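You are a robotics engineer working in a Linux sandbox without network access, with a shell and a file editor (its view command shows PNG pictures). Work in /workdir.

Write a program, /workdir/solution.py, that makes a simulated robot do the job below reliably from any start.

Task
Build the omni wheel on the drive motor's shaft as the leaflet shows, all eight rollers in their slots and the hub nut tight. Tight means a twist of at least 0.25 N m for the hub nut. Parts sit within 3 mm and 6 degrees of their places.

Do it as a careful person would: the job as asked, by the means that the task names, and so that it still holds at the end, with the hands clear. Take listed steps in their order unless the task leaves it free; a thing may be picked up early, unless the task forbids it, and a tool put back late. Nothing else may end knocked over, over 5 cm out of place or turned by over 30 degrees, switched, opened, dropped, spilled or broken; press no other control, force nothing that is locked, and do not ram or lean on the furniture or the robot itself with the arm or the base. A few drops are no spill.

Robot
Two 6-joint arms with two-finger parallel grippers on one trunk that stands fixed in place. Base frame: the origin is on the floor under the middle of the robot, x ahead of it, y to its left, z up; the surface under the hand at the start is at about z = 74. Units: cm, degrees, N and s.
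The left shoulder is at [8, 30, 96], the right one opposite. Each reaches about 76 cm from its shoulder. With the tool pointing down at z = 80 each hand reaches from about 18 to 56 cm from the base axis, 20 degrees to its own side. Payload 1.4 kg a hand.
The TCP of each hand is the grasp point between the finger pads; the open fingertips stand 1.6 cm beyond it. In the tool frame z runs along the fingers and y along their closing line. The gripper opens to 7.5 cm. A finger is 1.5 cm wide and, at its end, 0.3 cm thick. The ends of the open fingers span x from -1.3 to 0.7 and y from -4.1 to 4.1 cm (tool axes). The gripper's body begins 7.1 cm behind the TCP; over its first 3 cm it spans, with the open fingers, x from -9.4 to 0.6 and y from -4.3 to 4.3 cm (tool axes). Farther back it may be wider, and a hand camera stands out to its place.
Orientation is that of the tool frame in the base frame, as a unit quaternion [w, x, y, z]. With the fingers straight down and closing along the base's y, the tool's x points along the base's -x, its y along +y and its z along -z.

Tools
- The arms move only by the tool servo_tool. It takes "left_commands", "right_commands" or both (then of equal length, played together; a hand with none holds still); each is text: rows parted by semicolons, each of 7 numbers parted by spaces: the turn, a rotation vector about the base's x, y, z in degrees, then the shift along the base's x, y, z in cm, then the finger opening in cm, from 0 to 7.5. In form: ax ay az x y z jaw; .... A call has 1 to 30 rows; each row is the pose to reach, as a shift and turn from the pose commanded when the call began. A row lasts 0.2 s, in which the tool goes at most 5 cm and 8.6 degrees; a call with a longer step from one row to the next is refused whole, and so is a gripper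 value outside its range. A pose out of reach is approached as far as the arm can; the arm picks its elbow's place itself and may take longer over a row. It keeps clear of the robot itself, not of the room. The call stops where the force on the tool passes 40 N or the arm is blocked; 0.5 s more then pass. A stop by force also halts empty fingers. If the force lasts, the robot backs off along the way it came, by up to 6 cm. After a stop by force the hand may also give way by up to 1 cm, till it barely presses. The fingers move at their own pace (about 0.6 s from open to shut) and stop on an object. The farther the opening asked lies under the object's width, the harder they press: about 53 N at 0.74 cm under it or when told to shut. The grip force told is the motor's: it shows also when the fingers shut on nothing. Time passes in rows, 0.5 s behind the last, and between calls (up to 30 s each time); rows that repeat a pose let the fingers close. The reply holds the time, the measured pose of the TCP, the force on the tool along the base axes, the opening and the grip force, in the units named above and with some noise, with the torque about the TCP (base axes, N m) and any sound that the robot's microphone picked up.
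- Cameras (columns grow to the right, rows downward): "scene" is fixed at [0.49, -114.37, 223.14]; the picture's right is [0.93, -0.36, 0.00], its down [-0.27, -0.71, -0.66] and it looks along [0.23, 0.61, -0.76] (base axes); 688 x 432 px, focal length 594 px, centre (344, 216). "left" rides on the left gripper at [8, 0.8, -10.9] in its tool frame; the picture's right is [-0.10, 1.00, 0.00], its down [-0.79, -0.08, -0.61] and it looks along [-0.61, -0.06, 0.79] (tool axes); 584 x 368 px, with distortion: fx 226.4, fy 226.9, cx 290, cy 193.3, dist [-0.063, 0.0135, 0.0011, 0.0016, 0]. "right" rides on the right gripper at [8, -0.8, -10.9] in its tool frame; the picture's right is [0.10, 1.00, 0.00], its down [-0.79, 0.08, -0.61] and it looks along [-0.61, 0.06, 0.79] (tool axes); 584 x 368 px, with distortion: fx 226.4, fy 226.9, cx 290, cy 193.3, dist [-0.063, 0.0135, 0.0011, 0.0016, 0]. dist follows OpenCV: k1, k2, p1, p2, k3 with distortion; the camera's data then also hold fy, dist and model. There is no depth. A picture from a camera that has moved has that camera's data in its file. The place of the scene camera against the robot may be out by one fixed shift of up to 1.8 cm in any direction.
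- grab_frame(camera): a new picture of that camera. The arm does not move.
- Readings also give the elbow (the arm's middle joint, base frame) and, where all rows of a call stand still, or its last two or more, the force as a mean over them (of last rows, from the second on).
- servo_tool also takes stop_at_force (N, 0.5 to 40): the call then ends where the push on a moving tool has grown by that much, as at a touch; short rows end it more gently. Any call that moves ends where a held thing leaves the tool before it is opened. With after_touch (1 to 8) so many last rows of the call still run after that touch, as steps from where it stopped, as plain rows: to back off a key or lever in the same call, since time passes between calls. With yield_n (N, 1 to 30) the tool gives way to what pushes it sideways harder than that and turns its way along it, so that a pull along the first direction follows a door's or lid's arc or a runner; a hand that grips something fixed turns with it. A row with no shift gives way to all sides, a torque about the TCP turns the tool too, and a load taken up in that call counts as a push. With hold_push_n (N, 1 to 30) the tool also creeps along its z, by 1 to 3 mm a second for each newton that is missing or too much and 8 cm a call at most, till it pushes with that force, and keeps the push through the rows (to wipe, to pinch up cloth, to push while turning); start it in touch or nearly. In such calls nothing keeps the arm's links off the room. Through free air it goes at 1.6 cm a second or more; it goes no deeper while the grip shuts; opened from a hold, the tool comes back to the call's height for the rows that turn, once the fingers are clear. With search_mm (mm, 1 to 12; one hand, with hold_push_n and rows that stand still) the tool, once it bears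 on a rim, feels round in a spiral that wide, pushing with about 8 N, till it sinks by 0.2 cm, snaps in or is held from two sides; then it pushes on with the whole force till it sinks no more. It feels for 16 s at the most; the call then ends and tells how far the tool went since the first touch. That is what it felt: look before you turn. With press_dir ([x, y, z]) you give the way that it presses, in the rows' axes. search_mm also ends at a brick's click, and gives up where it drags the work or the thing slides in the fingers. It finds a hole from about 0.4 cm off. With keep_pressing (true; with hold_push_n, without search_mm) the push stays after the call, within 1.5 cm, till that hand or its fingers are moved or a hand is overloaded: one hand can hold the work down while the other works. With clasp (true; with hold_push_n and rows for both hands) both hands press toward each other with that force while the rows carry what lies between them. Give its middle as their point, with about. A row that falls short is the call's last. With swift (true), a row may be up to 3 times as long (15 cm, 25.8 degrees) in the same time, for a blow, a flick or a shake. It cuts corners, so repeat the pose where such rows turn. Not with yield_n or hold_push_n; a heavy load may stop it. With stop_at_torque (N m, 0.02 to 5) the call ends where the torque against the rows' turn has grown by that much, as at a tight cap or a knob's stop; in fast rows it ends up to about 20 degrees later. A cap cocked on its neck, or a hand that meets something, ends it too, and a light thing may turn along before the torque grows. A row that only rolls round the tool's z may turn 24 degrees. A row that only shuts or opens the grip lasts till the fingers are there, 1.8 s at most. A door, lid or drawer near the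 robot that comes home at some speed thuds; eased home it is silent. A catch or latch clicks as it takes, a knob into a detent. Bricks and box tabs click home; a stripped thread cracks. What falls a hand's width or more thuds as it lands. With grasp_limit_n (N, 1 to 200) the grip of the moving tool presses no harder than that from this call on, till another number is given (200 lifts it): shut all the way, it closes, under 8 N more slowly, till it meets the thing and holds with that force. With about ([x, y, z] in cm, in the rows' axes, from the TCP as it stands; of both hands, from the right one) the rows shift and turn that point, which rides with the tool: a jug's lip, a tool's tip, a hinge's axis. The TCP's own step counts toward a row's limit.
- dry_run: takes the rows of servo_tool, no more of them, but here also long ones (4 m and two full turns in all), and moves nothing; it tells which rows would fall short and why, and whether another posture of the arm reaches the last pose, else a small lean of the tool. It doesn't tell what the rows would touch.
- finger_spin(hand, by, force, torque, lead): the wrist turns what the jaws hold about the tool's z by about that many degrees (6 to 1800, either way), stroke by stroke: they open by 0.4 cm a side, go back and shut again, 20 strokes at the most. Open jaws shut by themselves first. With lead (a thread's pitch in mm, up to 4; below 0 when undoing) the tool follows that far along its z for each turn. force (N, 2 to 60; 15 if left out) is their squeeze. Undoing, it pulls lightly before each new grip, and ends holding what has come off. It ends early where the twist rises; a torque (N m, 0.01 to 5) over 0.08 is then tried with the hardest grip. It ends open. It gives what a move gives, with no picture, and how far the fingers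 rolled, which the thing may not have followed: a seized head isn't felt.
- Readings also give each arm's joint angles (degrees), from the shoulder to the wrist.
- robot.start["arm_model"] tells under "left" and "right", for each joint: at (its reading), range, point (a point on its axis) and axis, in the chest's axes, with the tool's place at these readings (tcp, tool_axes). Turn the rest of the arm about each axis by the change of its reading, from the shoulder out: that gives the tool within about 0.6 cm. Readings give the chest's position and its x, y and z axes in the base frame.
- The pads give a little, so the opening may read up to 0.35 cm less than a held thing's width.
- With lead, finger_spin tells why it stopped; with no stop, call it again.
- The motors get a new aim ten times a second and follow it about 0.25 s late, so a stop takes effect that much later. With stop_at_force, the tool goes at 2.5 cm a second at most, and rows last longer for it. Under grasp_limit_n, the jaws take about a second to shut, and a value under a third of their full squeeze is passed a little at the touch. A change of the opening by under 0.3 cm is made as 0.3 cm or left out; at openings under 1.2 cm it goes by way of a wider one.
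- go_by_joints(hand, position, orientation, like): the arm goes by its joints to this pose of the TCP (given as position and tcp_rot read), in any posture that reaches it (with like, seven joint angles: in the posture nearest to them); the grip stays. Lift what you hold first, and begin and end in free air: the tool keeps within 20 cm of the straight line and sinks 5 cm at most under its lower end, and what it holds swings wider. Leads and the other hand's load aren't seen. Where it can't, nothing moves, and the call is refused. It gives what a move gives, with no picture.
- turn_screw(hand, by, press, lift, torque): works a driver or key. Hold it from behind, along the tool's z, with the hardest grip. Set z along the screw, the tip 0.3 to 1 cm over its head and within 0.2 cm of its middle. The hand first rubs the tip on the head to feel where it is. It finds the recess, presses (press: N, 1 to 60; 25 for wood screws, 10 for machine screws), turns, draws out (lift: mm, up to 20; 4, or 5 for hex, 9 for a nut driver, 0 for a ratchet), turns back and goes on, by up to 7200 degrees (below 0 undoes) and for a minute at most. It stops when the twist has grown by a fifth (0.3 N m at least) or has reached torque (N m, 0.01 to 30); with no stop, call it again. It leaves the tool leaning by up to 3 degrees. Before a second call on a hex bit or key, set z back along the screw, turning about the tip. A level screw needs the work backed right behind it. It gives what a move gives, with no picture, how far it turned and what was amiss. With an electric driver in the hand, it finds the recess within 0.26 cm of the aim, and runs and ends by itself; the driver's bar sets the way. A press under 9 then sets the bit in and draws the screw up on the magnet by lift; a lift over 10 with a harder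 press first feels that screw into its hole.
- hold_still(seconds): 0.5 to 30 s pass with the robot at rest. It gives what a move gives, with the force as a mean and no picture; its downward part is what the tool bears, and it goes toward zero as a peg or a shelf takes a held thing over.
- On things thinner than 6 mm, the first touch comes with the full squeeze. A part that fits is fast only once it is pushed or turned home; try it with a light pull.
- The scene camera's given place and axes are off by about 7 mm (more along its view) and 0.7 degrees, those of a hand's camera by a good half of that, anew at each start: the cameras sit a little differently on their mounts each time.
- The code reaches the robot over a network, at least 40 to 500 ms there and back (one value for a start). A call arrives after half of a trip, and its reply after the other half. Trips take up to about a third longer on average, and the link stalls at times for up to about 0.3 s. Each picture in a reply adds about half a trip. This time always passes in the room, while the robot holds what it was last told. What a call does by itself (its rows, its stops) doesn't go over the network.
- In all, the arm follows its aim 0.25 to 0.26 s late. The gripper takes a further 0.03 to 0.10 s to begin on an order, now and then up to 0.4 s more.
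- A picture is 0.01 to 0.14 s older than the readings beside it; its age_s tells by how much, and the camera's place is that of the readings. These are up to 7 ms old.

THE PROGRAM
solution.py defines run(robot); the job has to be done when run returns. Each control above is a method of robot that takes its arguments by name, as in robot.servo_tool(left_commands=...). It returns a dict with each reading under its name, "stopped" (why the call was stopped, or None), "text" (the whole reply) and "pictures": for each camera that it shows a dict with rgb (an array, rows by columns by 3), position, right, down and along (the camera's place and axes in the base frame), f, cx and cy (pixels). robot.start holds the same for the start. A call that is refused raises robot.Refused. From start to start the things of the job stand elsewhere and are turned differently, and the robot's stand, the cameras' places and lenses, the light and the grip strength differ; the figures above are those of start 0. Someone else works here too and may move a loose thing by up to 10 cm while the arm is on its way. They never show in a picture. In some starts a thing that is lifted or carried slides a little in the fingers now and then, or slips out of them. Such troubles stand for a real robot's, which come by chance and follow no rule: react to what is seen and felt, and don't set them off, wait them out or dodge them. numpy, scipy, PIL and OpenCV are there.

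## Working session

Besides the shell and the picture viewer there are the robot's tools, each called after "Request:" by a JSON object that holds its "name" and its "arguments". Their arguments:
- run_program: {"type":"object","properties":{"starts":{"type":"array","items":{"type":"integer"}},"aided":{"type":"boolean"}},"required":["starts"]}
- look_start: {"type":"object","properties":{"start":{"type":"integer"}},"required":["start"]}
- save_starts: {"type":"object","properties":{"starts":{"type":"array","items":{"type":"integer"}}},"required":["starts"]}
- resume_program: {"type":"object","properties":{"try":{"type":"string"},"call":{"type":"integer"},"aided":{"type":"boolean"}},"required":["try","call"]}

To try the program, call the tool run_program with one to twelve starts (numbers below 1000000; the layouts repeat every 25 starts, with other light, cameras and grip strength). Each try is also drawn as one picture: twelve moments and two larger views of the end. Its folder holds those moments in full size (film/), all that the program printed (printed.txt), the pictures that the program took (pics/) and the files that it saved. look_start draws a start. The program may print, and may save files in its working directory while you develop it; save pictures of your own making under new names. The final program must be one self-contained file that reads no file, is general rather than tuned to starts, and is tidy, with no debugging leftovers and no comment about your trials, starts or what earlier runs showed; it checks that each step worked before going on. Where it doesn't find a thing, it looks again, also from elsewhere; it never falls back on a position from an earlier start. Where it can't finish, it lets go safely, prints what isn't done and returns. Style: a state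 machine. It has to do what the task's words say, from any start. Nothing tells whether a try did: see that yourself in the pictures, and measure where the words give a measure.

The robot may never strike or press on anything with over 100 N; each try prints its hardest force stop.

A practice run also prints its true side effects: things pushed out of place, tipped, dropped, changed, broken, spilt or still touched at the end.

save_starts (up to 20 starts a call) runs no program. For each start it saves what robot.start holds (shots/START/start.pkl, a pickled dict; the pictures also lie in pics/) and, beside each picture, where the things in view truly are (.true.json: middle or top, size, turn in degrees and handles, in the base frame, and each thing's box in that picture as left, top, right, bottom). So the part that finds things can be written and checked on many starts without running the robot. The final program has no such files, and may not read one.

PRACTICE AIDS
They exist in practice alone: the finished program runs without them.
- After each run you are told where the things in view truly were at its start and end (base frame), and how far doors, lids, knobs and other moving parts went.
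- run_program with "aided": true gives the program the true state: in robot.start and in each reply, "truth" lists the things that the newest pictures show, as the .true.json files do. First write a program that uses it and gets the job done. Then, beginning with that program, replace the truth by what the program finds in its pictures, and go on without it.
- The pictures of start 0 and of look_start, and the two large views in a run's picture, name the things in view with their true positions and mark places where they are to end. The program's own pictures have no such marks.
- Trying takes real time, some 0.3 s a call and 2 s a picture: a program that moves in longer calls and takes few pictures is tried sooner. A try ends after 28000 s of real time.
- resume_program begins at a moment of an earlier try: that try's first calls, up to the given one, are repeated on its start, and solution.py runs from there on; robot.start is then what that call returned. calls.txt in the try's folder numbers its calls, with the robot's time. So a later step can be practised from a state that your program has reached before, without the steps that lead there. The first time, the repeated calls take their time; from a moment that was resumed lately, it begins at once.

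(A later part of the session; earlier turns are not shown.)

```bash
cd /workdir && cat src/g_task.py
```

```text
# ---------------------------------------------------------------- the job

PARK = (45, 25, 100, 0)                                                            # bearing, reach, height, lean
SURVEY = [(15, 26, 100, 0), (-35, 26, 100, 0), (-25, 38, 98, 5), (8, 38, 98, 5)]
MORE_STATIONS = [(35, 36, 98, 10), (-5, 48, 96, 25), (-32, 50, 96, 30), (-55, 34, 98, 10)]
MOTOR_VIEWS = [(26, -50, 25, -30), (22, -20, 45, 0), (26, 10, 20, 0), (22, 40, 40, 20), (26, 60, 25, 30)]
WHEEL_VIEWS = [(18, 0, 20, 0), (18, 45, 35, 0), (18, -45, 35, 0)]                  # distance, side, slant, roll
MOST_SETBACKS = 20
THREAD_PITCH = 0.125
TIGHT = 0.7         # N m as read, which leaves room for the wrist's friction over the 0.25 N m asked


class Builder:
    """The state machine. Each state is a method that returns the next state.

    survey, then for each part: choose > fetch > carry > seat > release; then reach_nut > stroke > firm_up.
    inspect comes before the cover and at the end. A setback leads to recover, and from there through
    put_down or search back to choose. A part that has fallen upside down goes through fetch > tip_over.
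    """

    def __init__(self, robot):
        self.robot, self.bench = robot, Bench()
        self.arms = [Arm(robot, 'left'), Arm(robot, 'right')]
        self.arm, self.job = self.arms[0], None      # the arm at work, and its job
        self.setbacks, self.failures = 0, Counter()
        self.inspected = self.tight = False
        self.stroke_poses, self.turned = None, 0.0

    def run(self, state=None):
        state = state or self.survey
        while state and self.setbacks < MOST_SETBACKS + 6:
            try:
                state = state()
            except (Setback, self.robot.Refused, np.linalg.LinAlgError) as trouble:
                print('Setback:', trouble)
                self.setbacks += 1
                state = self.recover
        undone = ['the %s is not in place' % seat for seat in SEATS if seat not in self.bench.mounted]
        undone += [] if self.tight else ['the nut is not tight']
        print('Not done: ' + '; '.join(undone) if undone else 'The wheel is built and its nut is tight.')

    # ---- moving about and looking

    def park(self, arm):
        goal = station(arm, *PARK)
        if np.abs(arm.q - goal).max() > 6:
            arm.sweep(route(arm, goal, self.bench.things()), rest=0)

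    def travel(self, arm, goal):
        """Takes an arm to the goal joints, after the other arm has made way."""
        if arm is not self.arm:
            self.park(self.arm)
        self.arm = arm
        arm.sweep(route(arm, goal, self.bench.things()))

    def look(self):
        view = self.arm.snap()
        if self.arm.held:
            self.bench.see_held(view)
        return view

    def views_of(self, target, angles, arms=None):
        """Pictures of a place from the given angles, by the nearer arm first."""
        for arm in arms or sorted(self.arms, key=lambda arm: norm(target - arm.base) - 10 * (arm is self.arm)):
            for distance, side, slant, roll in angles:
                goal = viewpoint(arm, target, self.bench.things(), distance, side + self.variation(), slant, roll)
                if goal is not None:
                    self.travel(arm, goal)
                    yield arm.snap()

    def views_from(self, arm, stations):
        for k, (bearing, *rest) in enumerate(stations):
            arm.jaw = 7.5 - 1.5 * (k % 2)       # the fingers, at two openings, tell where the camera sits
            self.travel(arm, station(arm, bearing + self.variation(), *rest))
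            yield arm.snap()

    def variation(self):
        """Degrees by which the viewpoints change after each setback."""
        return 12 * np.sin(2.4 * self.setbacks)

    # ---- states: finding things

    def survey(self):
        """Looks over the bench with both hands, which also calibrates the arms."""
        def sight(views, shapes, sigma=spread(5, 2)):
            return [fit for view in views for shape in shapes for fit in sightings(view, new_group(shape), [], sigma)]

        views, large = [], (MOTOR, HALF, COVER, CRADLE)
        for arm in self.arms:
            arm.sweep([raised(arm, arm.q, 98.0), station(arm, *PARK)], rest=0)
        for arm in self.arms:
            own = list(self.views_from(arm, SURVEY + MORE_STATIONS * (self.setbacks > 0)))
            arm.calibrate_camera(own)
            views += own
        fits = sight(views, large)
        self.bench.map_out(self.arms, views, fits)
        close = list(self.views_of(self.bench.motor.place + 3 * UP, MOTOR_VIEWS, self.arms[::-1]))
        fits, views = fits + sight(close, large), views + close
        self.bench.map_out(self.arms, views, fits)
        self.bench.map_out(self.arms, views, fits + sight(views, [NUT], spread([1, 1, 8], 0.3)))
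        return self.choose

    def search(self):
        """Looks for a missing thing: first where it was last, then round the motor and over the whole bench."""
        bench, group = self.bench, self.bench.missing[0]
        rounds = [self.views_of(np.r_[group[0].place[:2], TABLE], [(32, 0, 25, 0), (26, 45, 35, 0)]),
                  *(self.views_from(arm, SURVEY + MORE_STATIONS) for arm in self.arms),
                  self.views_of(bench.motor.place + 3 * UP, MOTOR_VIEWS)]
        for view in (view for views in rounds for view in views):
            for fit in bench.spot(view, group)[:2]:
                fit.adopt(group)
                if self.confirm(group):
                    bench.add(bench.missing.pop(0))
                    return self.choose
        raise Setback('the %s is not to be seen' % group[0].shape.name)

    def confirm(self, group):
        """Takes a closer look at what seems to be a missing thing; tells whether it is."""
        first = group[0]
        if first.shape is ROLLER:
            first.pose = unrolled(first.pose)
        for view in islice(self.views_of(first.place, [(21, 0, 30, 0), (21, 40, 35, 0)]), 2):
            if self.bench.see_loose(view, group):
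                if first.shape in OVERTURNED:
                    self.bench.see_side(view, first)
                return True
        return False

    def inspect(self):
        """Looks at the wheel from several sides till every mounted part has been seen in its seat."""
        bench = self.bench
        doubtful = {seat: [] for seat in bench.mounted}
        for view in self.views_of(bench.seat_pose('cover')[:3, 3], WHEEL_VIEWS):
            bench.see_wheel(view)
            for seat in list(doubtful):
                doubtful[seat].append(bench.see_mounted(view, seat))
                if self.is_seated(seat, doubtful[seat][-1]):
                    del doubtful[seat]
            if not doubtful:
                break
        for seat, fits in doubtful.items():
            if any(fit.seen > 12 for fit in fits):
                return self.take_back(seat, max(fits, key=lambda fit: fit.evidence))
        self.inspected = True
        return self.choose

    def is_seated(self, seat, fit):
        offset = self.bench.offset(seat, fit.pose)
        home = offset[2] < 0.3 if seat == 'nut' and self.tight else HANDLING[fit.shape].is_home(offset)
        return fit.quality > GOOD_FIT and fit.seen > 8 and home

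    def take_back(self, seat, fit):
        """Gives up a mounted part that is not in its seat, so that it is mounted anew."""
        bench = self.bench
        if 'nut' in bench.mounted and (seat != 'nut' or self.turned > 0):
            print('The %s does not sit right, and the nut is already on.' % seat)
            self.setbacks = MOST_SETBACKS
            del bench.mounted[seat]
            return self.finish
        if fit.quality > GOOD_FIT:
            fit.adopt(fit.group)
            bench.add([bench.mounted.pop(seat)])
        else:
            bench.lose(fit.group)
        raise Setback('the %s is not in its seat' % seat)

    # ---- states: mounting a part

    def choose(self):
        bench, self.job = self.bench, None
        seats = bench.next_seats()
        if self.setbacks >= MOST_SETBACKS:
            return self.finish
        if bench.missing:
            return self.search
        if not self.inspected and (seats == ['cover'] or self.tight):
            return self.inspect
        if not seats:
            return self.finish if self.tight else self.reach_nut
        self.job = plan_job(bench, self.arms, self.arm, self.failures)
        if not np.isfinite(self.job.cost):
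            part = self.job.part
            bench.lose(bench.group(part))
            raise Setback('no hand can get at the %s' % part.shape.name)
        self.setbacks += self.job.seat is None
        return self.fetch

    def fetch(self):
        """Closes in on the part, looking again at each step, and lifts it."""
        job, bench = self.job, self.bench
        arm, part, group, planned = job.arm, job.part, bench.group(job.part), job.part.pose
        arm.jaw = job.handling.opening
        self.travel(arm, raised(arm, arm.joints(backed_off(job.grasp, 2.5)), job.grasp[2, 3] + 5))
        for distance in (2.5, 0.0):
            view = self.look()
            if part.place[2] > TABLE + 5:
                bench.see_wheel(view)
            if not bench.see_loose(view, group):
                bench.lose(group)
                raise Setback('the %s is not where it was' % group[0].shape.name)
            moved = gap(part.pose, planned)
            if norm(moved[3:]) > 1.2 or (norm(moved[:3]) > 8 and part.shape is not NUT):
                raise Setback('the %s has moved' % group[0].shape.name)
            arm.glide(backed_off(job.grasp, distance))
        arm.trim(np.zeros(3), job.grasp[:3, 3], 0.12, 0.1)
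        arm.shut()
        if abs(arm.width - job.handling.width) > 0.4:
            part.cradle = None
            bench.lose([part])
            raise Setback('the fingers missed the %s' % part.shape.name)
        grip = inv(job.grip)
        grip[[0, 2], 3] = (inv(arm.pose) @ part.pose)[[0, 2], 3]
        arm.hold(part, grip)
        self.lift()
        self.look()
        return self.carry if job.seat else self.tip_over if job.overturned else self.put_down

    def lift(self):
        """Takes the tool straight up from what it works at, with a held part clear of the shaft."""
        part, rise = self.arm.held, 2.5
        if part and norm(part.place[:2] - self.bench.motor.place[:2]) < 1.5:
            rise = max(rise, TABLE + STUD_TOP + 0.7 - part.place[2])
        self.arm.glide(self.arm.true_pose(raised(self.arm, self.arm.q, self.arm.pose[2, 3] + rise)))

    def over_seat(self, height, slant=0.0, aside=0.0, twist=0.0):
        """The tool pose that holds the part at a height over its seat, slanted down its slope and set aside."""
        job = self.job
        step = np.r_[np.cross(UP, job.slope) * slant + UP * twist, job.slope * aside + UP * height]
        return nudge(self.bench.seat_pose(job.seat) @ job.turn_to, step) @ inv(job.part.grip)

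    def poised(self, attempt=0):
        """The tool pose from which the part is set down; later attempts scatter round the first."""
        way = self.job.handling
        scatter = rot(2, 137.0 * attempt)[:3, 0] * 0.15 * (attempt > 1)
        return self.arm.swung_up(shift(*scatter) @ self.over_seat(way.entry, way.slant, way.aside), 0.65)

    def carry(self):
        """Brings the part over its seat, in the way that suits how it lies in the fingers."""
        job, bench = self.job, self.bench
        arm, way = job.arm, job.handling
        (cost,), (job.turn_to,) = way.rate_seating(arm, [job.part], job.seat, inv(job.part.grip)[None], bench)
        if not np.isfinite(cost):
            raise Setback('the %s cannot be seated as it is held' % job.part.shape.name)
        above = self.over_seat(way.hover)
        self.travel(arm, raised(arm, arm.joints(above), above[2, 3] + 1))
        if not bench.see_wheel(self.look()):
            raise Setback('the wheel is not to be seen')
        if job.part.shape is HALF:
            self.align(lambda: self.over_seat(way.hover))
        return self.seat

    def align(self, target):
        """Brings the tool by sight to the pose that target gives after each look."""
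        arm, part = self.arm, self.job.part
        arm.glide(target())
        for _ in range(3):
            self.bench.see_wheel(self.look())
            tool = target()
            miss = gap(tool @ part.grip, part.pose)
            if norm(miss[3:5]) < 0.15 and abs(miss[5]) < 0.3 and norm(miss[:3]) < 1.5:
                return
            if norm(miss[3:]) > 0.4 or norm(miss[:3]) > 1.2:
                arm.glide(tool)
            arm.trim(part.grip[:3, 3], (tool @ part.grip)[:3, 3], 0.1, 0.2)

    def pick_slope(self, attempt):
        """Takes in turn the two slopes that start nearest the middle of the seat and within reach."""
        job = self.job
        slopes, costs = job.handling.slopes @ self.bench.seat_pose(job.seat)[:3, :3].T, []
        for job.slope in slopes:
            tool = self.poised()
            off_centre = norm(self.bench.offset(job.seat, tool @ job.part.grip)[:2])
            costs.append(off_centre + max(4 - job.arm.room(job.arm.joints(tool)), 0))
        best = [k for k in np.argsort(costs)[:2] if costs[k] < min(costs) + 1.5]
        job.slope = slopes[best[attempt % len(best)]]

    def seat(self):
        job = self.job
        arm, way = job.arm, job.handling
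        for attempt in range(6):
            self.pick_slope(attempt)
            self.align(lambda: self.poised(attempt))
            if self.enter() and self.press_home():
                return self.release
            arm.relax()
            arm.glide(shift(0, 0, way.entry + 0.65 - self.bench.offset(job.seat, job.part.pose)[2]) @ arm.pose)
        self.inspected = False
        raise Setback('the %s does not go into its seat' % job.part.shape.name)

    def enter(self):
        """Sets the part down slanted and drags it till it catches; tells whether it then sank."""
        job = self.job
        arm, way, middle = job.arm, job.handling, job.part.grip[:3, 3]
        drag = -np.sign(way.aside) * way.drag * job.slope
        arm.dip(middle, self.bench.seat_pose(job.seat)[2, 3] + way.entry - 0.1, 1.0)
        arm.bear(middle, [(self.over_seat(way.entry - 0.1, way.slant), drag - way.weight * UP),
                          (self.over_seat(way.entry - way.sink, way.slant), 0.3 * drag - 0.6 * way.push * UP),
                          (self.over_seat(way.entry - way.sink, way.slant / 2), 0.3 * drag - 0.6 * way.push * UP)])
        return self.bench.offset(job.seat, job.part.pose)[2] < way.entry - 0.7 * way.sink

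    def press_home(self):
        """Levels the part and presses it down, working it to and fro; tells whether it was seen at home."""
        job = self.job
        way, sideways = job.handling, np.zeros(3)
        for k, twist in enumerate((0, 2, -2, 0)):
            job.arm.bear(job.part.grip[:3, 3], [(self.over_seat(way.rest, twist=twist), sideways - way.push * UP)])
            seen = self.bench.see_wheel(self.look())
            offset = self.bench.offset(job.seat, job.part.pose)
            if seen and way.is_home(offset - 0.06 * k * UP):      # the last of the way it drops by itself
                return True
            if offset[2] > way.entry - 0.2 or norm(offset[:2]) > 0.8:
                break
            sideways = -unit(offset * [1, 1, 0]) * (1.2 + k) * (norm(offset[:2]) > 0.15)
        return False

    def release(self):
        """Lets the part go and looks whether it stays in its seat."""
        job, bench = self.job, self.bench
        job.arm.let_go(job.handling.release)
        job.part.pose = shift(0, 0, job.handling.rest) @ bench.seat_pose(job.seat)
        bench.loose.remove(job.part)
        bench.mounted[job.seat] = job.part
        self.back_off()
        view = self.look()
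        bench.see_wheel(view)
        return self.choose if self.is_seated(job.seat, bench.see_mounted(view, job.seat)) else self.inspect

    def back_off(self):
        """Draws the open fingers off a part."""
        tool = backed_off(self.arm.pose, 2.5)
        if self.arm.room(self.arm.joints(tool)) > 0:
            self.arm.glide(tool)
        else:
            self.lift()

    # ---- states: tightening the nut

    def reach_nut(self):
        arm, self.stroke_poses = plan_stroke(self.arms, self.bench.seat_pose('nut'))
        arm.jaw = HANDLING[NUT].opening
        self.travel(arm, arm.joints(shift(0, 0, 2.7) @ self.at_nut()[0]))
        self.see_nut()
        return self.stroke

    def at_nut(self):
        """The tool poses of a stroke, at the nut's present height."""
        height = self.bench.offset('nut', self.bench.mounted['nut'].pose)[2]
        return self.bench.seat_pose('nut') @ shift(0, 0, max(height, 0)) @ self.stroke_poses

    def see_nut(self):
        view = self.look()
        if not self.bench.see_wheel(view):
            raise Setback('the wheel is not to be seen')
        fit = self.bench.see_mounted(view, 'nut')
        if fit.quality > GOOD_FIT:
            fit.adopt(fit.group)

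    def grip_nut(self, force):
        arm, tool = self.arm, self.at_nut()[0]
        if norm(gap(tool, arm.pose)[3:]) > 0.5:
            arm.glide(tool)
        arm.trim(np.zeros(3), tool[:3, 3], 0.15, 0.15)
        arm.shut(force)
        if abs(arm.width - HANDLING[NUT].width) > 0.4:
            self.inspected = False
            raise Setback('the fingers missed the nut')

    def turn_back(self):
        """Opens the fingers and takes them back round the nut to the start of a stroke."""
        arm = self.arm
        arm.let_go(HANDLING[NUT].opening)
        joints = arm.joints(self.at_nut())
        arm.sweep(list(joints[:norm(joints - arm.q).argmin() + 1][::-1]), rest=2)
        self.see_nut()

    def stroke(self):
        """Runs the nut down by one stroke, with a light grip, till it bears."""
        arm, nut = self.arm, self.bench.mounted['nut']
        if self.turned > 3 * 360 * HANDLING[NUT].rest / THREAD_PITCH:
            print('The nut does not draw down.')
            self.back_off()
            return self.finish
        self.grip_nut(12)
        joints, push = arm.joints(self.at_nut()), arm.give(np.zeros(3), -UP)
        free = arm.play([b + arm.lead(a, b) + push for a, b in zip(joints, joints[1:])], 2, stop_at_torque=0.25)
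        turn = 6.4 * norm(joints - arm.q).argmin()
        nut.pose = nut.pose @ rot(2, -turn) @ shift(0, 0, -THREAD_PITCH * turn / 360)
        self.turned += turn + 10
        self.turn_back()
        return self.stroke if free else self.firm_up

    def firm_up(self):
        """Turns the nut on in small steps, with the full grip, till the twist is reached."""
        arm = self.arm
        self.grip_nut(200)
        joints = arm.joints(self.at_nut()[:10])
        for goal in [q for a, b in zip(joints, joints[1:]) for q in ((a + b) / 2, b)]:
            arm.play([goal + arm.lead(arm.q, goal)], 2)
            if arm.twist > TIGHT:
                self.tight, self.inspected = True, False
                arm.let_go(HANDLING[NUT].opening)
                self.back_off()
                return self.choose
        self.turn_back()
        return self.stroke

    # ---- states: getting out of trouble

    def recover(self):
        """Takes the hand out of where a step failed."""
        arm, part = self.arm, self.arm.held
        if self.job:
            self.failures[arm.name, self.job.seat] += not arm.slipped
        if arm.slipped:
            self.bench.lose([part])
        if arm.jaw == 0 and (arm.slipped or not part):
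            arm.let_go(min(arm.width + 0.8, 7.5))
        else:
            arm.relax()
        self.lift()
        if arm.held:
            return self.put_down if self.setbacks < MOST_SETBACKS + 3 else self.abandon
        if self.bench.motor is None:
            return self.survey if self.setbacks < 3 else self.finish
        return self.choose

    def bring_over(self, poses):
        """Carries the held part over the first pose that the arm can give it; returns the tool pose for that."""
        arm, part, way = self.arm, self.arm.held, self.job.handling
        obstacles = self.bench.things() + [Thing(BERTH, self.bench.motor.pose)]
        for pose in poses:
            (cost,), (turn,) = way.rate(arm, pose, inv(part.grip)[None], obstacles, way.opening, 2.5)
            if cost < 5:
                tool = pose @ turn @ inv(part.grip)
                self.travel(arm, arm.joints(shift(0, 0, 2.5) @ tool))
                return tool
        raise Setback('there is no place to put the %s' % part.shape.name)

    def put_down(self):
        """Lays the held part on a free spot of the table, to be taken anew."""
        arm, part, bench = self.arm, self.arm.held, self.bench
        self.look()
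        lying = shift(0, 0, part.shape.high[2]) @ OVER if self.job.overturned else np.eye(4)
        tool = self.bring_over(shift(*spot, part.table_height) @ rot(2, turn) @ lying
                               for spot in bench.free_spots(part.shape.radius) for turn in (0.0, 60.0, 120.0))
        arm.bear(part.grip[:3, 3], [(shift(0, 0, -0.7) @ tool, -UP)], stop_at_force=10)
        arm.let_go(self.job.handling.opening)
        part.pose = level(part.pose, part.table_height) @ lying
        self.back_off()
        if not bench.see_loose(self.look(), [part]):
            bench.lose([part])
        return self.choose

    def tip_over(self):
        """Stands an overturned part on its rim, well past upright, and lets it tip onto its right side."""
        arm, part, bench = self.arm, self.arm.held, self.bench
        rim, spots = part.shape.high[0], bench.free_spots(part.shape.radius + 2)
        options = product((0.5, 2.0, 3.5), (50.0, 58.0, 66.0), spots[::1 + len(spots) // 30], np.arange(0.0, 360, 30))
        arm.glide(self.bring_over(shift(*spot, TABLE + drop) @ rot(2, turn) @ rot(1, slant) @ shift(-rim)
                                  for drop, slant, spot, turn in options))
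        arm.let_go(self.job.handling.release)
        part.pose = level(part.pose, part.table_height)
        bench.lose([part])
        self.lift()
        return self.choose

    def abandon(self):
        """Lowers a part for which there is no place till it touches, and lets it go."""
        arm = self.arm
        arm.play([arm.joints(shift(0, 0, TABLE - arm.pose[2, 3]) @ arm.pose)], stop_at_force=10)
        arm.let_go(self.job.handling.release)
        self.lift()
        return self.finish

    def finish(self):
        """Takes the hands clear."""
        for arm in sorted(self.arms, key=lambda arm: arm is not self.arm):
            self.park(arm)


def run(robot):
    Builder(robot).run()
```

```bash
cd /workdir && cat dev.py dev_solution.py tmp/replay.py tmp/ed.py tmp/o.py; ls runs | tail -30
```

```text
"""logging wrapper around omni.py"""
import sys,os,pickle,time,traceback,json
sys.path.insert(0,'/workdir')
from dbg import *
LOG=open('dev.txt','w'); CALLS=[]; STATE={'n':0,'t':0,'truth':None,'last':{}}; STATS=Counter()
def log(*a): print(*a,file=LOG,flush=True)
def f2(v): return '['+' '.join('%.2f'%x for x in np.ravel(v))+']'
class Rec:
    def __init__(s,r): s.r=r; s.start=r.start; s.Refused=r.Refused; CALLS.append(('start',None,r.start))
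    def __getattr__(s,name):
        def call(**kw):
            try: out=getattr(s.r,name)(**kw)
            except s.Refused as e: log('** REFUSED',STATE['n'],e); raise
            STATE['n']+=1; STATE['t']=out.get('time',STATE['t'])
            if name!='grab_frame': STATE['last']=out
            CALLS.append((name,kw,{k:v for k,v in out.items()}))
            if out.get('stopped'): log('    !! stopped',STATE['n'],out['stopped'])
            for line in out.get('text','').split('\n'):
                if 'sound' in line.lower() or 'heard' in line.lower(): log('    !!',STATE['n'],line)
            if name=='grab_frame': STATE['truth']=out.get('truth')
            return out
        return call
B=[None]; VIEW=[None,[]]
def flush():
    v,fits=VIEW
    if v is not None: cv2.imwrite('v%04d.jpg'%v.n,draw(v,fits)[:600,:,::-1],[cv2.IMWRITE_JPEG_QUALITY,80])
    VIEW[:]=[None,[]]
def wrapm(cls,name,after,before=None):
    f=getattr(cls,name,None)
    if f is None: return
    def g(self,*a,**k):
        if before: before(self,*a,**k)
        r=f(self,*a,**k); after(self,r,*a,**k); return r
    g.__name__=name; setattr(cls,name,g)
def where(arm):
    b=B[0]; L=STATE['last']; s='f%s w%.2f tw%.2f'%(L.get(arm.name+'_wrist_force'),arm.width,arm.twist)
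    if arm.held and b.job and b.job.seat:
        S=b.bench.seat_pose(b.job.seat); g=gap(arm.held.pose,S@b.job.turn_to)
        if norm(g[3:])<8: s='off%s rot%s '%(f2(g[3:]@S[:3,:3]),f2(g[:3]@S[:3,:3]))+s
    return s
NAMES={ROLLER:'roller',HALF:'slotted wheel half',COVER:'wheel cover',NUT:'hub nut',CRADLE:'roller cradle'}
def snapped(arm,v):
    flush(); v.n=STATE['n']; VIEW[0]=v
    T=STATE['truth']; b=B[0]; bench=b.bench
    part,seat=(b.job.part,b.job.seat) if b.job else (bench.mounted.get('nut'),'nut')
    if T and part:
        T=T['things'] if isinstance(T,dict) else T
        H=[t for t in T if t['name']=='slotted wheel half']
        P=sorted([t for t in T if t['name']==NAMES[part.shape]],key=lambda t:norm(t['centre']-part.place))
        if P:
            s='   truth %s yaw %s tilt %s'%(P[0]['centre'],P[0]['yaw'],P[0]['tilt'])
            if H and 'half' in bench.mounted and seat:
                h=heading(bench.mounted['half'].pose)
                S=shift(*H[0]['centre'])@shift(0,0,-1.4)@rot(2,h+wrap(H[0]['yaw']-h,90))@SEATS[seat][1]
                o=carry(inv(S),P[0]['centre'])-[0,0,{ROLLER:0,COVER:.88,NUT:.88,HALF:1.4}[part.shape]]
                if norm(o)<8: s+=' off'+f2(o)
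            log(s)
DEPTH=[0]
def logfit(f,view,group,extra=''):
    if view is VIEW[0] and f.quality>.2: VIEW[1].append(f)
    if B[0].bench.motor and STATE.get('state')!='survey': log('   fit',view.n,group[0].shape.name,'q%.2f n%.0f e%.0f b%.2f'%(f.quality,f.seen,f.evidence,f.bias),f2(gap(f.pose,group[0].pose)),extra)
_bf=omni.best_fit
def bf(view,group,*a,**k):
    DEPTH[0]=0; f=_bf(view,group,*a,**k); logfit(f,view,group,'x%d'%DEPTH[0] if DEPTH[0]>1 else ''); return f
omni.best_fit=bf
def counted(*a,**k): DEPTH[0]+=1
wrapm(Fit,'__init__',counted)
wrapm(Arm,'snap',snapped)
for m in('dip','glide','trim','bear','relax','shut','let_go','sweep'): wrapm(Arm,m,lambda a,r,*x,m=m,**k:STATE.get('state')!='survey' and log('  ',m,STATE['n'],where(a)))
def chosen(b,r):
    j=b.job
    if j: log(' job',j.arm.name,j.part.shape.name,f2(j.part.place),'->',j.seat,'cost %.1f lean %.0f'%(j.cost,180-tilt(j.grip)),'roll %.0f'%tilt(j.turn_from))
wrapm(Builder,'choose',chosen)
def seen(b,r):
    log('   => seen',where(b.arm)) if b.arm.held else None
wrapm(Bench,'see_wheel',lambda s,r,v:seen(B[0],r))
def tally(name):
    def f(b,r,*a): STATS[b.job.part.shape.name.split()[-1],name,bool(r)]+=1; log('  ',name.upper(),r)
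    return f
wrapm(Builder,'enter',tally('enter')); wrapm(Builder,'press_home',tally('press'))
wrapm(Builder,'is_seated',lambda b,r,seat,fit:log('   seated',seat,r,f2(b.bench.offset(seat,fit.pose)@b.bench.seat_pose(seat)[:3,:3])))
wrapm(Builder,'survey',lambda b,r:[log(' ',t.shape.name,f2(t.place),'%.1f'%heading(t.pose)) for t in b.bench.things() if t.shape is not ROLLER]+[log(' err',f2(a.error),f2((a.mount-a.given_mount)[:3,3])) for a in b.arms])
def snapshot(b,name):
    for a in b.arms+[b]: a.robot=None
    names={id(v):k for k,v in vars(omni).items() if isinstance(v,Shape)}; names.update({id(h):('H',s.name) for s,h in HANDLING.items()}); names.update({id(h):('O',s.name) for s,h in OVERTURNED.items()})
    class P(pickle.Pickler):
        def persistent_id(s,o): return names.get(id(o))
    try: P(open('s%04d_%s.pkl'%(STATE['n'],name),'wb')).dump(vars(b))
    finally:
        for a in b.arms+[b]: a.robot=STATE['robot']
def restore(path,robot):
    class U(pickle.Unpickler):
        def persistent_load(s,k): return [h for sh,h in (HANDLING if k[0]=='H' else OVERTURNED).items() if sh.name==k[1]][0] if isinstance(k,tuple) else getattr(omni,k)
    b=Builder(robot) if robot else Builder.__new__(Builder); vars(b).update(U(open(path,'rb')).load())
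    for a in b.arms+[b]: a.robot=robot
    return b
for m in('survey','choose','fetch','carry','seat','release','recover','search','reach_nut','stroke','firm_up','inspect','finish','put_down','tip_over','rake'):
    def before(b,*a,m=m):
        STATE['state']=m; log('%s @%d t=%.0f'%(m.upper(),STATE['n'],STATE['t']))
        if m in('choose','carry','seat','recover','firm_up'): snapshot(b,m)
    wrapm(Builder,m,lambda *a:None,before)
_si=Setback.__init__
SEEN=[]
def si(s,*a):
    _si(s,*a); log('** SETBACK',STATE['n'],*a); print('@%d'%STATE['n'],end=' '); SEEN.append(a)
    if SEEN[-4:]==[a]*4 and 'slipped' not in a[0]: raise RuntimeError('repeats')
Setback.__init__=si
def run(robot,resume=None,body=None):
    r=STATE['robot']=Rec(robot); t=time.time()
    try:
        if resume:
            base=os.path.basename(resume); STATE['n']=int(base[1:5]); b=B[0]=restore(resume,None)
            for a in b.arms+[b]: a.robot=r
            if body: body(b)
            else: b.run(getattr(b,base[6:-4]))
        else:
            b=B[0]=Builder(r); b.run()
    except Exception: log(traceback.format_exc()); print(traceback.format_exc()[-600:])
    flush(); pickle.dump(CALLS,open('calls.pkl','wb'))
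    s=' '.join('%s:%d/%d/%d'%(n,STATS[n,'enter',True]+STATS[n,'enter',False],STATS[n,'enter',True],STATS[n,'press',True]) for n in('half','roller','cover','nut'))
    log('STATS',s); print(s,'real %.0f s'%(time.time()-t))
    log('friction',[f2(a.friction) for a in b.arms],'sag',[f2(a.sag) for a in b.arms])
def drops(want,seed=0):
    """opens the fingers during carries; want(part name, drops so far of that part, rng) tells whether"""
    orig=Arm.play; done=Counter(); rng=np.random.default_rng(seed)
    def play(arm,aims,rest=0,**o):
        if STATE.get('state')=='carry' and arm.held and len(aims)>4 and B[0].job is not STATE.get('job'):
            STATE['job']=B[0].job; part=arm.held
            if want(part.shape.name,done[id(part)],rng):
                done[id(part)]+=1; k=int(rng.integers(2,min(len(aims),20))); robot=arm.robot
                class R:
                    def servo_tool(s,**kw):
                        key=arm.name+'_commands'; rows=kw[key].split(';')
                        for j in range(len(rows)-6,len(rows)-4): rows[j]=rows[j].rsplit(' ',1)[0]+' %.2f'%min(arm.held_width+1.2,7.5)
                        log('** DROP',part.shape.name,f2(arm.true_pose(aims[k-2])[:3,3])); return robot.servo_tool(**{key:';'.join(rows)})
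                arm.robot=R(); B[0].setbacks-=1
                try: return orig(arm,aims[:k+1],4)
                finally: arm.robot=robot
        return orig(arm,aims,rest,**o)
    Arm.play=play
import sys
sys.path.insert(0,'/workdir')
import dev
def run(robot): dev.run(robot)
"""offline replay: from replay import *; b=replay(run, snapshot, upto)"""
import sys,os,pickle
sys.path.insert(0,'/workdir'); os.chdir('/workdir/tmp')
import dev, omni
from dev import *
class Stop(Exception): pass
class Fake:
    class Refused(Exception): pass
    def __init__(s,calls,first,upto): s.calls=calls; s.n=first; s.upto=upto; s.start=calls[0][2]; s.sent=[]
    def __getattr__(s,name):
        def call(**kw):
            s.sent.append(kw)
            if s.n>=s.upto: raise Stop
            s.n+=1; nm,k,out=s.calls[s.n-s.base]; assert nm==name,(nm,name,s.n); STATE['n']=s.n; return out
        return call
def replay(run,snap,upto,base=0):
    calls=pickle.load(open('/workdir/runs/%s/calls.pkl'%run,'rb')); n=int(snap[1:5])
    r=Fake(calls,n,upto); r.base=base; STATE['robot']=r; STATE['n']=n
    b=B[0]=restore('/workdir/runs/%s/%s.pkl'%(run,snap),None)
    for a in b.arms+[b]: a.robot=r
    try: b.run(getattr(b,snap[6:]))
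    except Stop: pass
    return b
def sub(path,*pairs):
    p='/workdir/src/'+path; s=open(p).read()
    for a,b in zip(pairs[::2],pairs[1::2]):
        if isinstance(a,tuple):
            assert s.count(a[0])==1,(s.count(a[0]),a[0]); i=s.index(a[0]); j=s.index(a[1],i); s=s[:i]+b+s[j:]
        else:
            assert s.count(a)==1,(s.count(a),a); s=s.replace(a,b)
    open(p,'w').write(s)
import sys,glob; sys.path.insert(0,'/workdir')
import cv2
from sheet import sheet
ims=[];labels=[]
for a in sys.argv[1:]:
    if '_' in a: run='/workdir/runs/'+a; continue
    ims.append(cv2.imread('%s/v%04d.jpg'%(run,int(a)))[...,::-1][:,200:1000]); labels.append(run[-9:]+' '+a)
sheet(ims,out='/workdir/tmp/m.png',cols=2 if len(ims)<5 else 3,scale=1 if len(ims)<3 else .75 if len(ims)<5 else .62,labels=labels)
035_start14
035_start15
035_start19
035_start20
035_start21
035_start22
035_start24
036_start22
037_start0
037_start1
037_start5
037_start6
038_start5
039_start6
040_start0
041_start0
042_start0
043_start100
043_start101
043_start102
043_start103
043_start104
043_start105
043_start106
043_start107
043_start108
043_start109
043_start111
043_start113
044_start101
```

```bash
cd /workdir && for r in 100 108; do echo == $r; grep -n -B8 -A14 "SETBACK" runs/043_start$r/dev.txt | cut -c1-150 | head -60; done
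```

```text
== 100
102-CHOOSE @108 t=203
103- job left roller [65.92 30.09 76.13] -> roller 2 cost 2.1 lean 25 roll 15
104-FETCH @108 t=203
105-   sweep 109 f[1.3, -1.0, -0.5] w3.14 tw0.03
106-   sweep 110 f[-2.7, -0.5, 0.1] w3.60 tw0.03
107-   fit 111 cradle q0.69 n263 e104 b-1.19 [-1.69 -0.42 0.24 -0.02 0.58 -0.20] x5
108-   glide 112 f[-0.3, 0.2, 0.2] w3.60 tw0.02
109-   fit 113 cradle q0.54 n251 e42 b-1.11 [0.89 0.45 0.38 0.01 -0.22 -0.02] x5
110:** SETBACK 113 the cradle is not where it was
111-RECOVER @113 t=226
112-   relax 114 f[-1.2, -0.5, 0.1] w3.60 tw0.04
113-   glide 115 f[0.6, -0.1, -0.9] w3.60 tw0.03
114-CHOOSE @115 t=230
115-SEARCH @115 t=230
116-   sweep 116 f[2.4, -0.7, 0.6] w3.60 tw-0.04
117-   fit 117 cradle q0.71 n169 e96 b0.30 [1.15 0.60 -0.51 0.33 -0.42 0.07] 
118-   sweep 118 f[-2.4, -1.0, 0.7] w3.60 tw-0.04
119-   fit 119 cradle q0.66 n215 e136 b0.25 [0.99 0.56 -0.07 -0.36 0.07 0.07] x5
120-CHOOSE @119 t=237
121- job left roller [65.91 30.27 76.00] -> roller 6 cost 2.1 lean 25 roll 15
122-FETCH @119 t=237
123-   sweep 120 f[-1.1, 1.1, 0.3] w3.60 tw0.00
124-   fit 121 cradle q0.68 n250 e96 b-1.35 [-2.11 -1.32 0.65 0.05 0.13 -0.11] x5
125-   glide 122 f[3.6, 0.5, -1.0] w3.60 tw0.02
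126-   fit 123 cradle q0.50 n237 e35 b-0.13 [1.72 0.73 1.27 0.14 -0.10 0.07] x5
127:** SETBACK 123 the cradle is not where it was
128-RECOVER @123 t=253
129-   relax 124 f[2.3, -0.6, 0.6] w3.60 tw-0.03
130-   glide 125 f[0.8, 0.1, -1.4] w3.60 tw0.04
131-CHOOSE @125 t=257
132-SEARCH @125 t=257
133-   sweep 126 f[-0.8, 1.0, 0.3] w3.60 tw-0.02
134-   fit 127 cradle q0.72 n170 e99 b-0.02 [1.56 0.26 -0.33 0.20 -0.23 0.16] 
135-   sweep 128 f[-0.4, 0.9, 0.7] w3.60 tw-0.02
136-   fit 129 cradle q0.73 n263 e183 b0.07 [0.22 0.54 -0.08 -0.24 -0.01 -0.20] 
137-CHOOSE @129 t=263
138- job left roller [61.64 28.46 75.92] -> roller 2 cost 2.6 lean 25 roll 3
139-FETCH @129 t=263
140-   sweep 130 f[2.7, 0.4, 0.2] w3.60 tw0.02
141-   fit 131 cradle q0.68 n241 e104 b-1.18 [-1.55 -0.75 0.04 0.14 0.03 0.21] x5
== 108
326-CHOOSE @263 t=471
327- job left roller [54.14 47.41 76.19] -> roller 2 cost 0.0 lean 15 roll 0
328-FETCH @263 t=471
329-   sweep 264 f[1.9, -1.0, 0.5] w3.13 tw-0.01
330-   sweep 265 f[-1.6, -0.9, 0.1] w3.63 tw0.04
331-   fit 266 cradle q0.63 n232 e131 b-0.37 [-0.52 -0.27 -0.14 -0.14 0.21 -0.24] x5
332-   glide 267 f[-2.7, -1.2, 0.8] w3.63 tw-0.02
333-   fit 268 cradle q0.50 n229 e112 b-0.72 [-0.13 0.21 -0.34 -0.07 -0.15 0.13] x5
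334:** SETBACK 268 the cradle is not where it was
335-RECOVER @268 t=488
336-   relax 269 f[0.4, -0.3, -0.6] w3.63 tw0.00
337-   glide 270 f[-0.1, -0.3, -1.4] w3.63 tw-0.01
338-CHOOSE @270 t=493
339-SEARCH @270 t=493
340-   sweep 271 f[2.8, 0.6, 0.6] w3.63 tw0.00
341-   fit 272 cradle q0.60 n139 e9 b-1.23 [0.78 -0.07 -0.07 0.42 -0.51 -0.10] x2
342-   sweep 273 f[0.4, -0.2, 0.7] w3.63 tw0.04
343-   fit 274 cradle q0.63 n177 e7 b-0.37 [-0.55 -0.54 -0.40 -0.28 0.02 -0.68] x5
344-CHOOSE @274 t=500
345- job left roller [46.65 41.76 75.14] -> roller 2 cost 2.4 lean 10 roll 0
346-FETCH @274 t=500
347-   sweep 275 f[-0.5, 0.5, 0.4] w3.63 tw0.03
348-   fit 276 cradle q0.70 n236 e170 b-0.39 [0.05 0.85 0.56 -0.09 0.40 1.00] 
--
497-   glide 356 f[0.4, -0.1, 0.8] w6.63 tw-0.02
498-   trim 361 f[-4.0, 1.9, 0.1] w6.63 tw-0.02
499-   shut 362 f[-3.0, 2.1, 1.5] w5.09 tw-0.05
500-   glide 363 f[0.0, 0.1, -1.7] w5.09 tw-0.01
501-   fit 364 cover q0.93 n284 e232 b0.22 [0.00 -0.30 0.14 0.04 -0.02 0.25] 
502-CARRY @364 t=652
503-    !! stopped 365 stopped in row 7 (left hand): the held thing left the tool; the commanded pose is now the measured one
504-    !! 365 heard: thud
505:** SETBACK 365 the cover slipped out of the fingers
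506-RECOVER @365 t=655
507-   relax 366 f[0.1, -0.2, 0.5] w0.00 tw0.01
508-   let_go 367 f[-0.5, -0.3, 0.0] w0.80 tw0.01
509-   glide 368 f[2.8, -2.5, 0.3] w0.80 tw0.01
510-CHOOSE @368 t=660
511-SEARCH @368 t=660
512-   sweep 369 f[2.1, -2.1, -0.2] w0.80 tw0.02
513-   fit 370 cover q0.81 n178 e120 b-0.01 [1.37 -0.65 84.93 0.34 -2.33 -14.92] x2
514-   sweep 371 f[-1.6, 2.8, -0.8] w0.80 tw-0.02
515-   fit 372 cover q0.85 n289 e218 b0.02 [0.01 0.18 -0.20 -0.15 0.16 -0.15] 
516-   fit 372 cover q0.85 n289 e218 b0.04 [-0.04 0.10 -0.05 -0.00 0.00 0.00] x2
517-   fit 372 cover q0.73 n293 e158 b0.01 [-170.42 -57.72 1.81 0.00 0.01 0.79] x2
518-CHOOSE @372 t=665
519- job left cover [46.41 -8.58 74.09] -> cover cost 0.0 lean 20 roll 0
```

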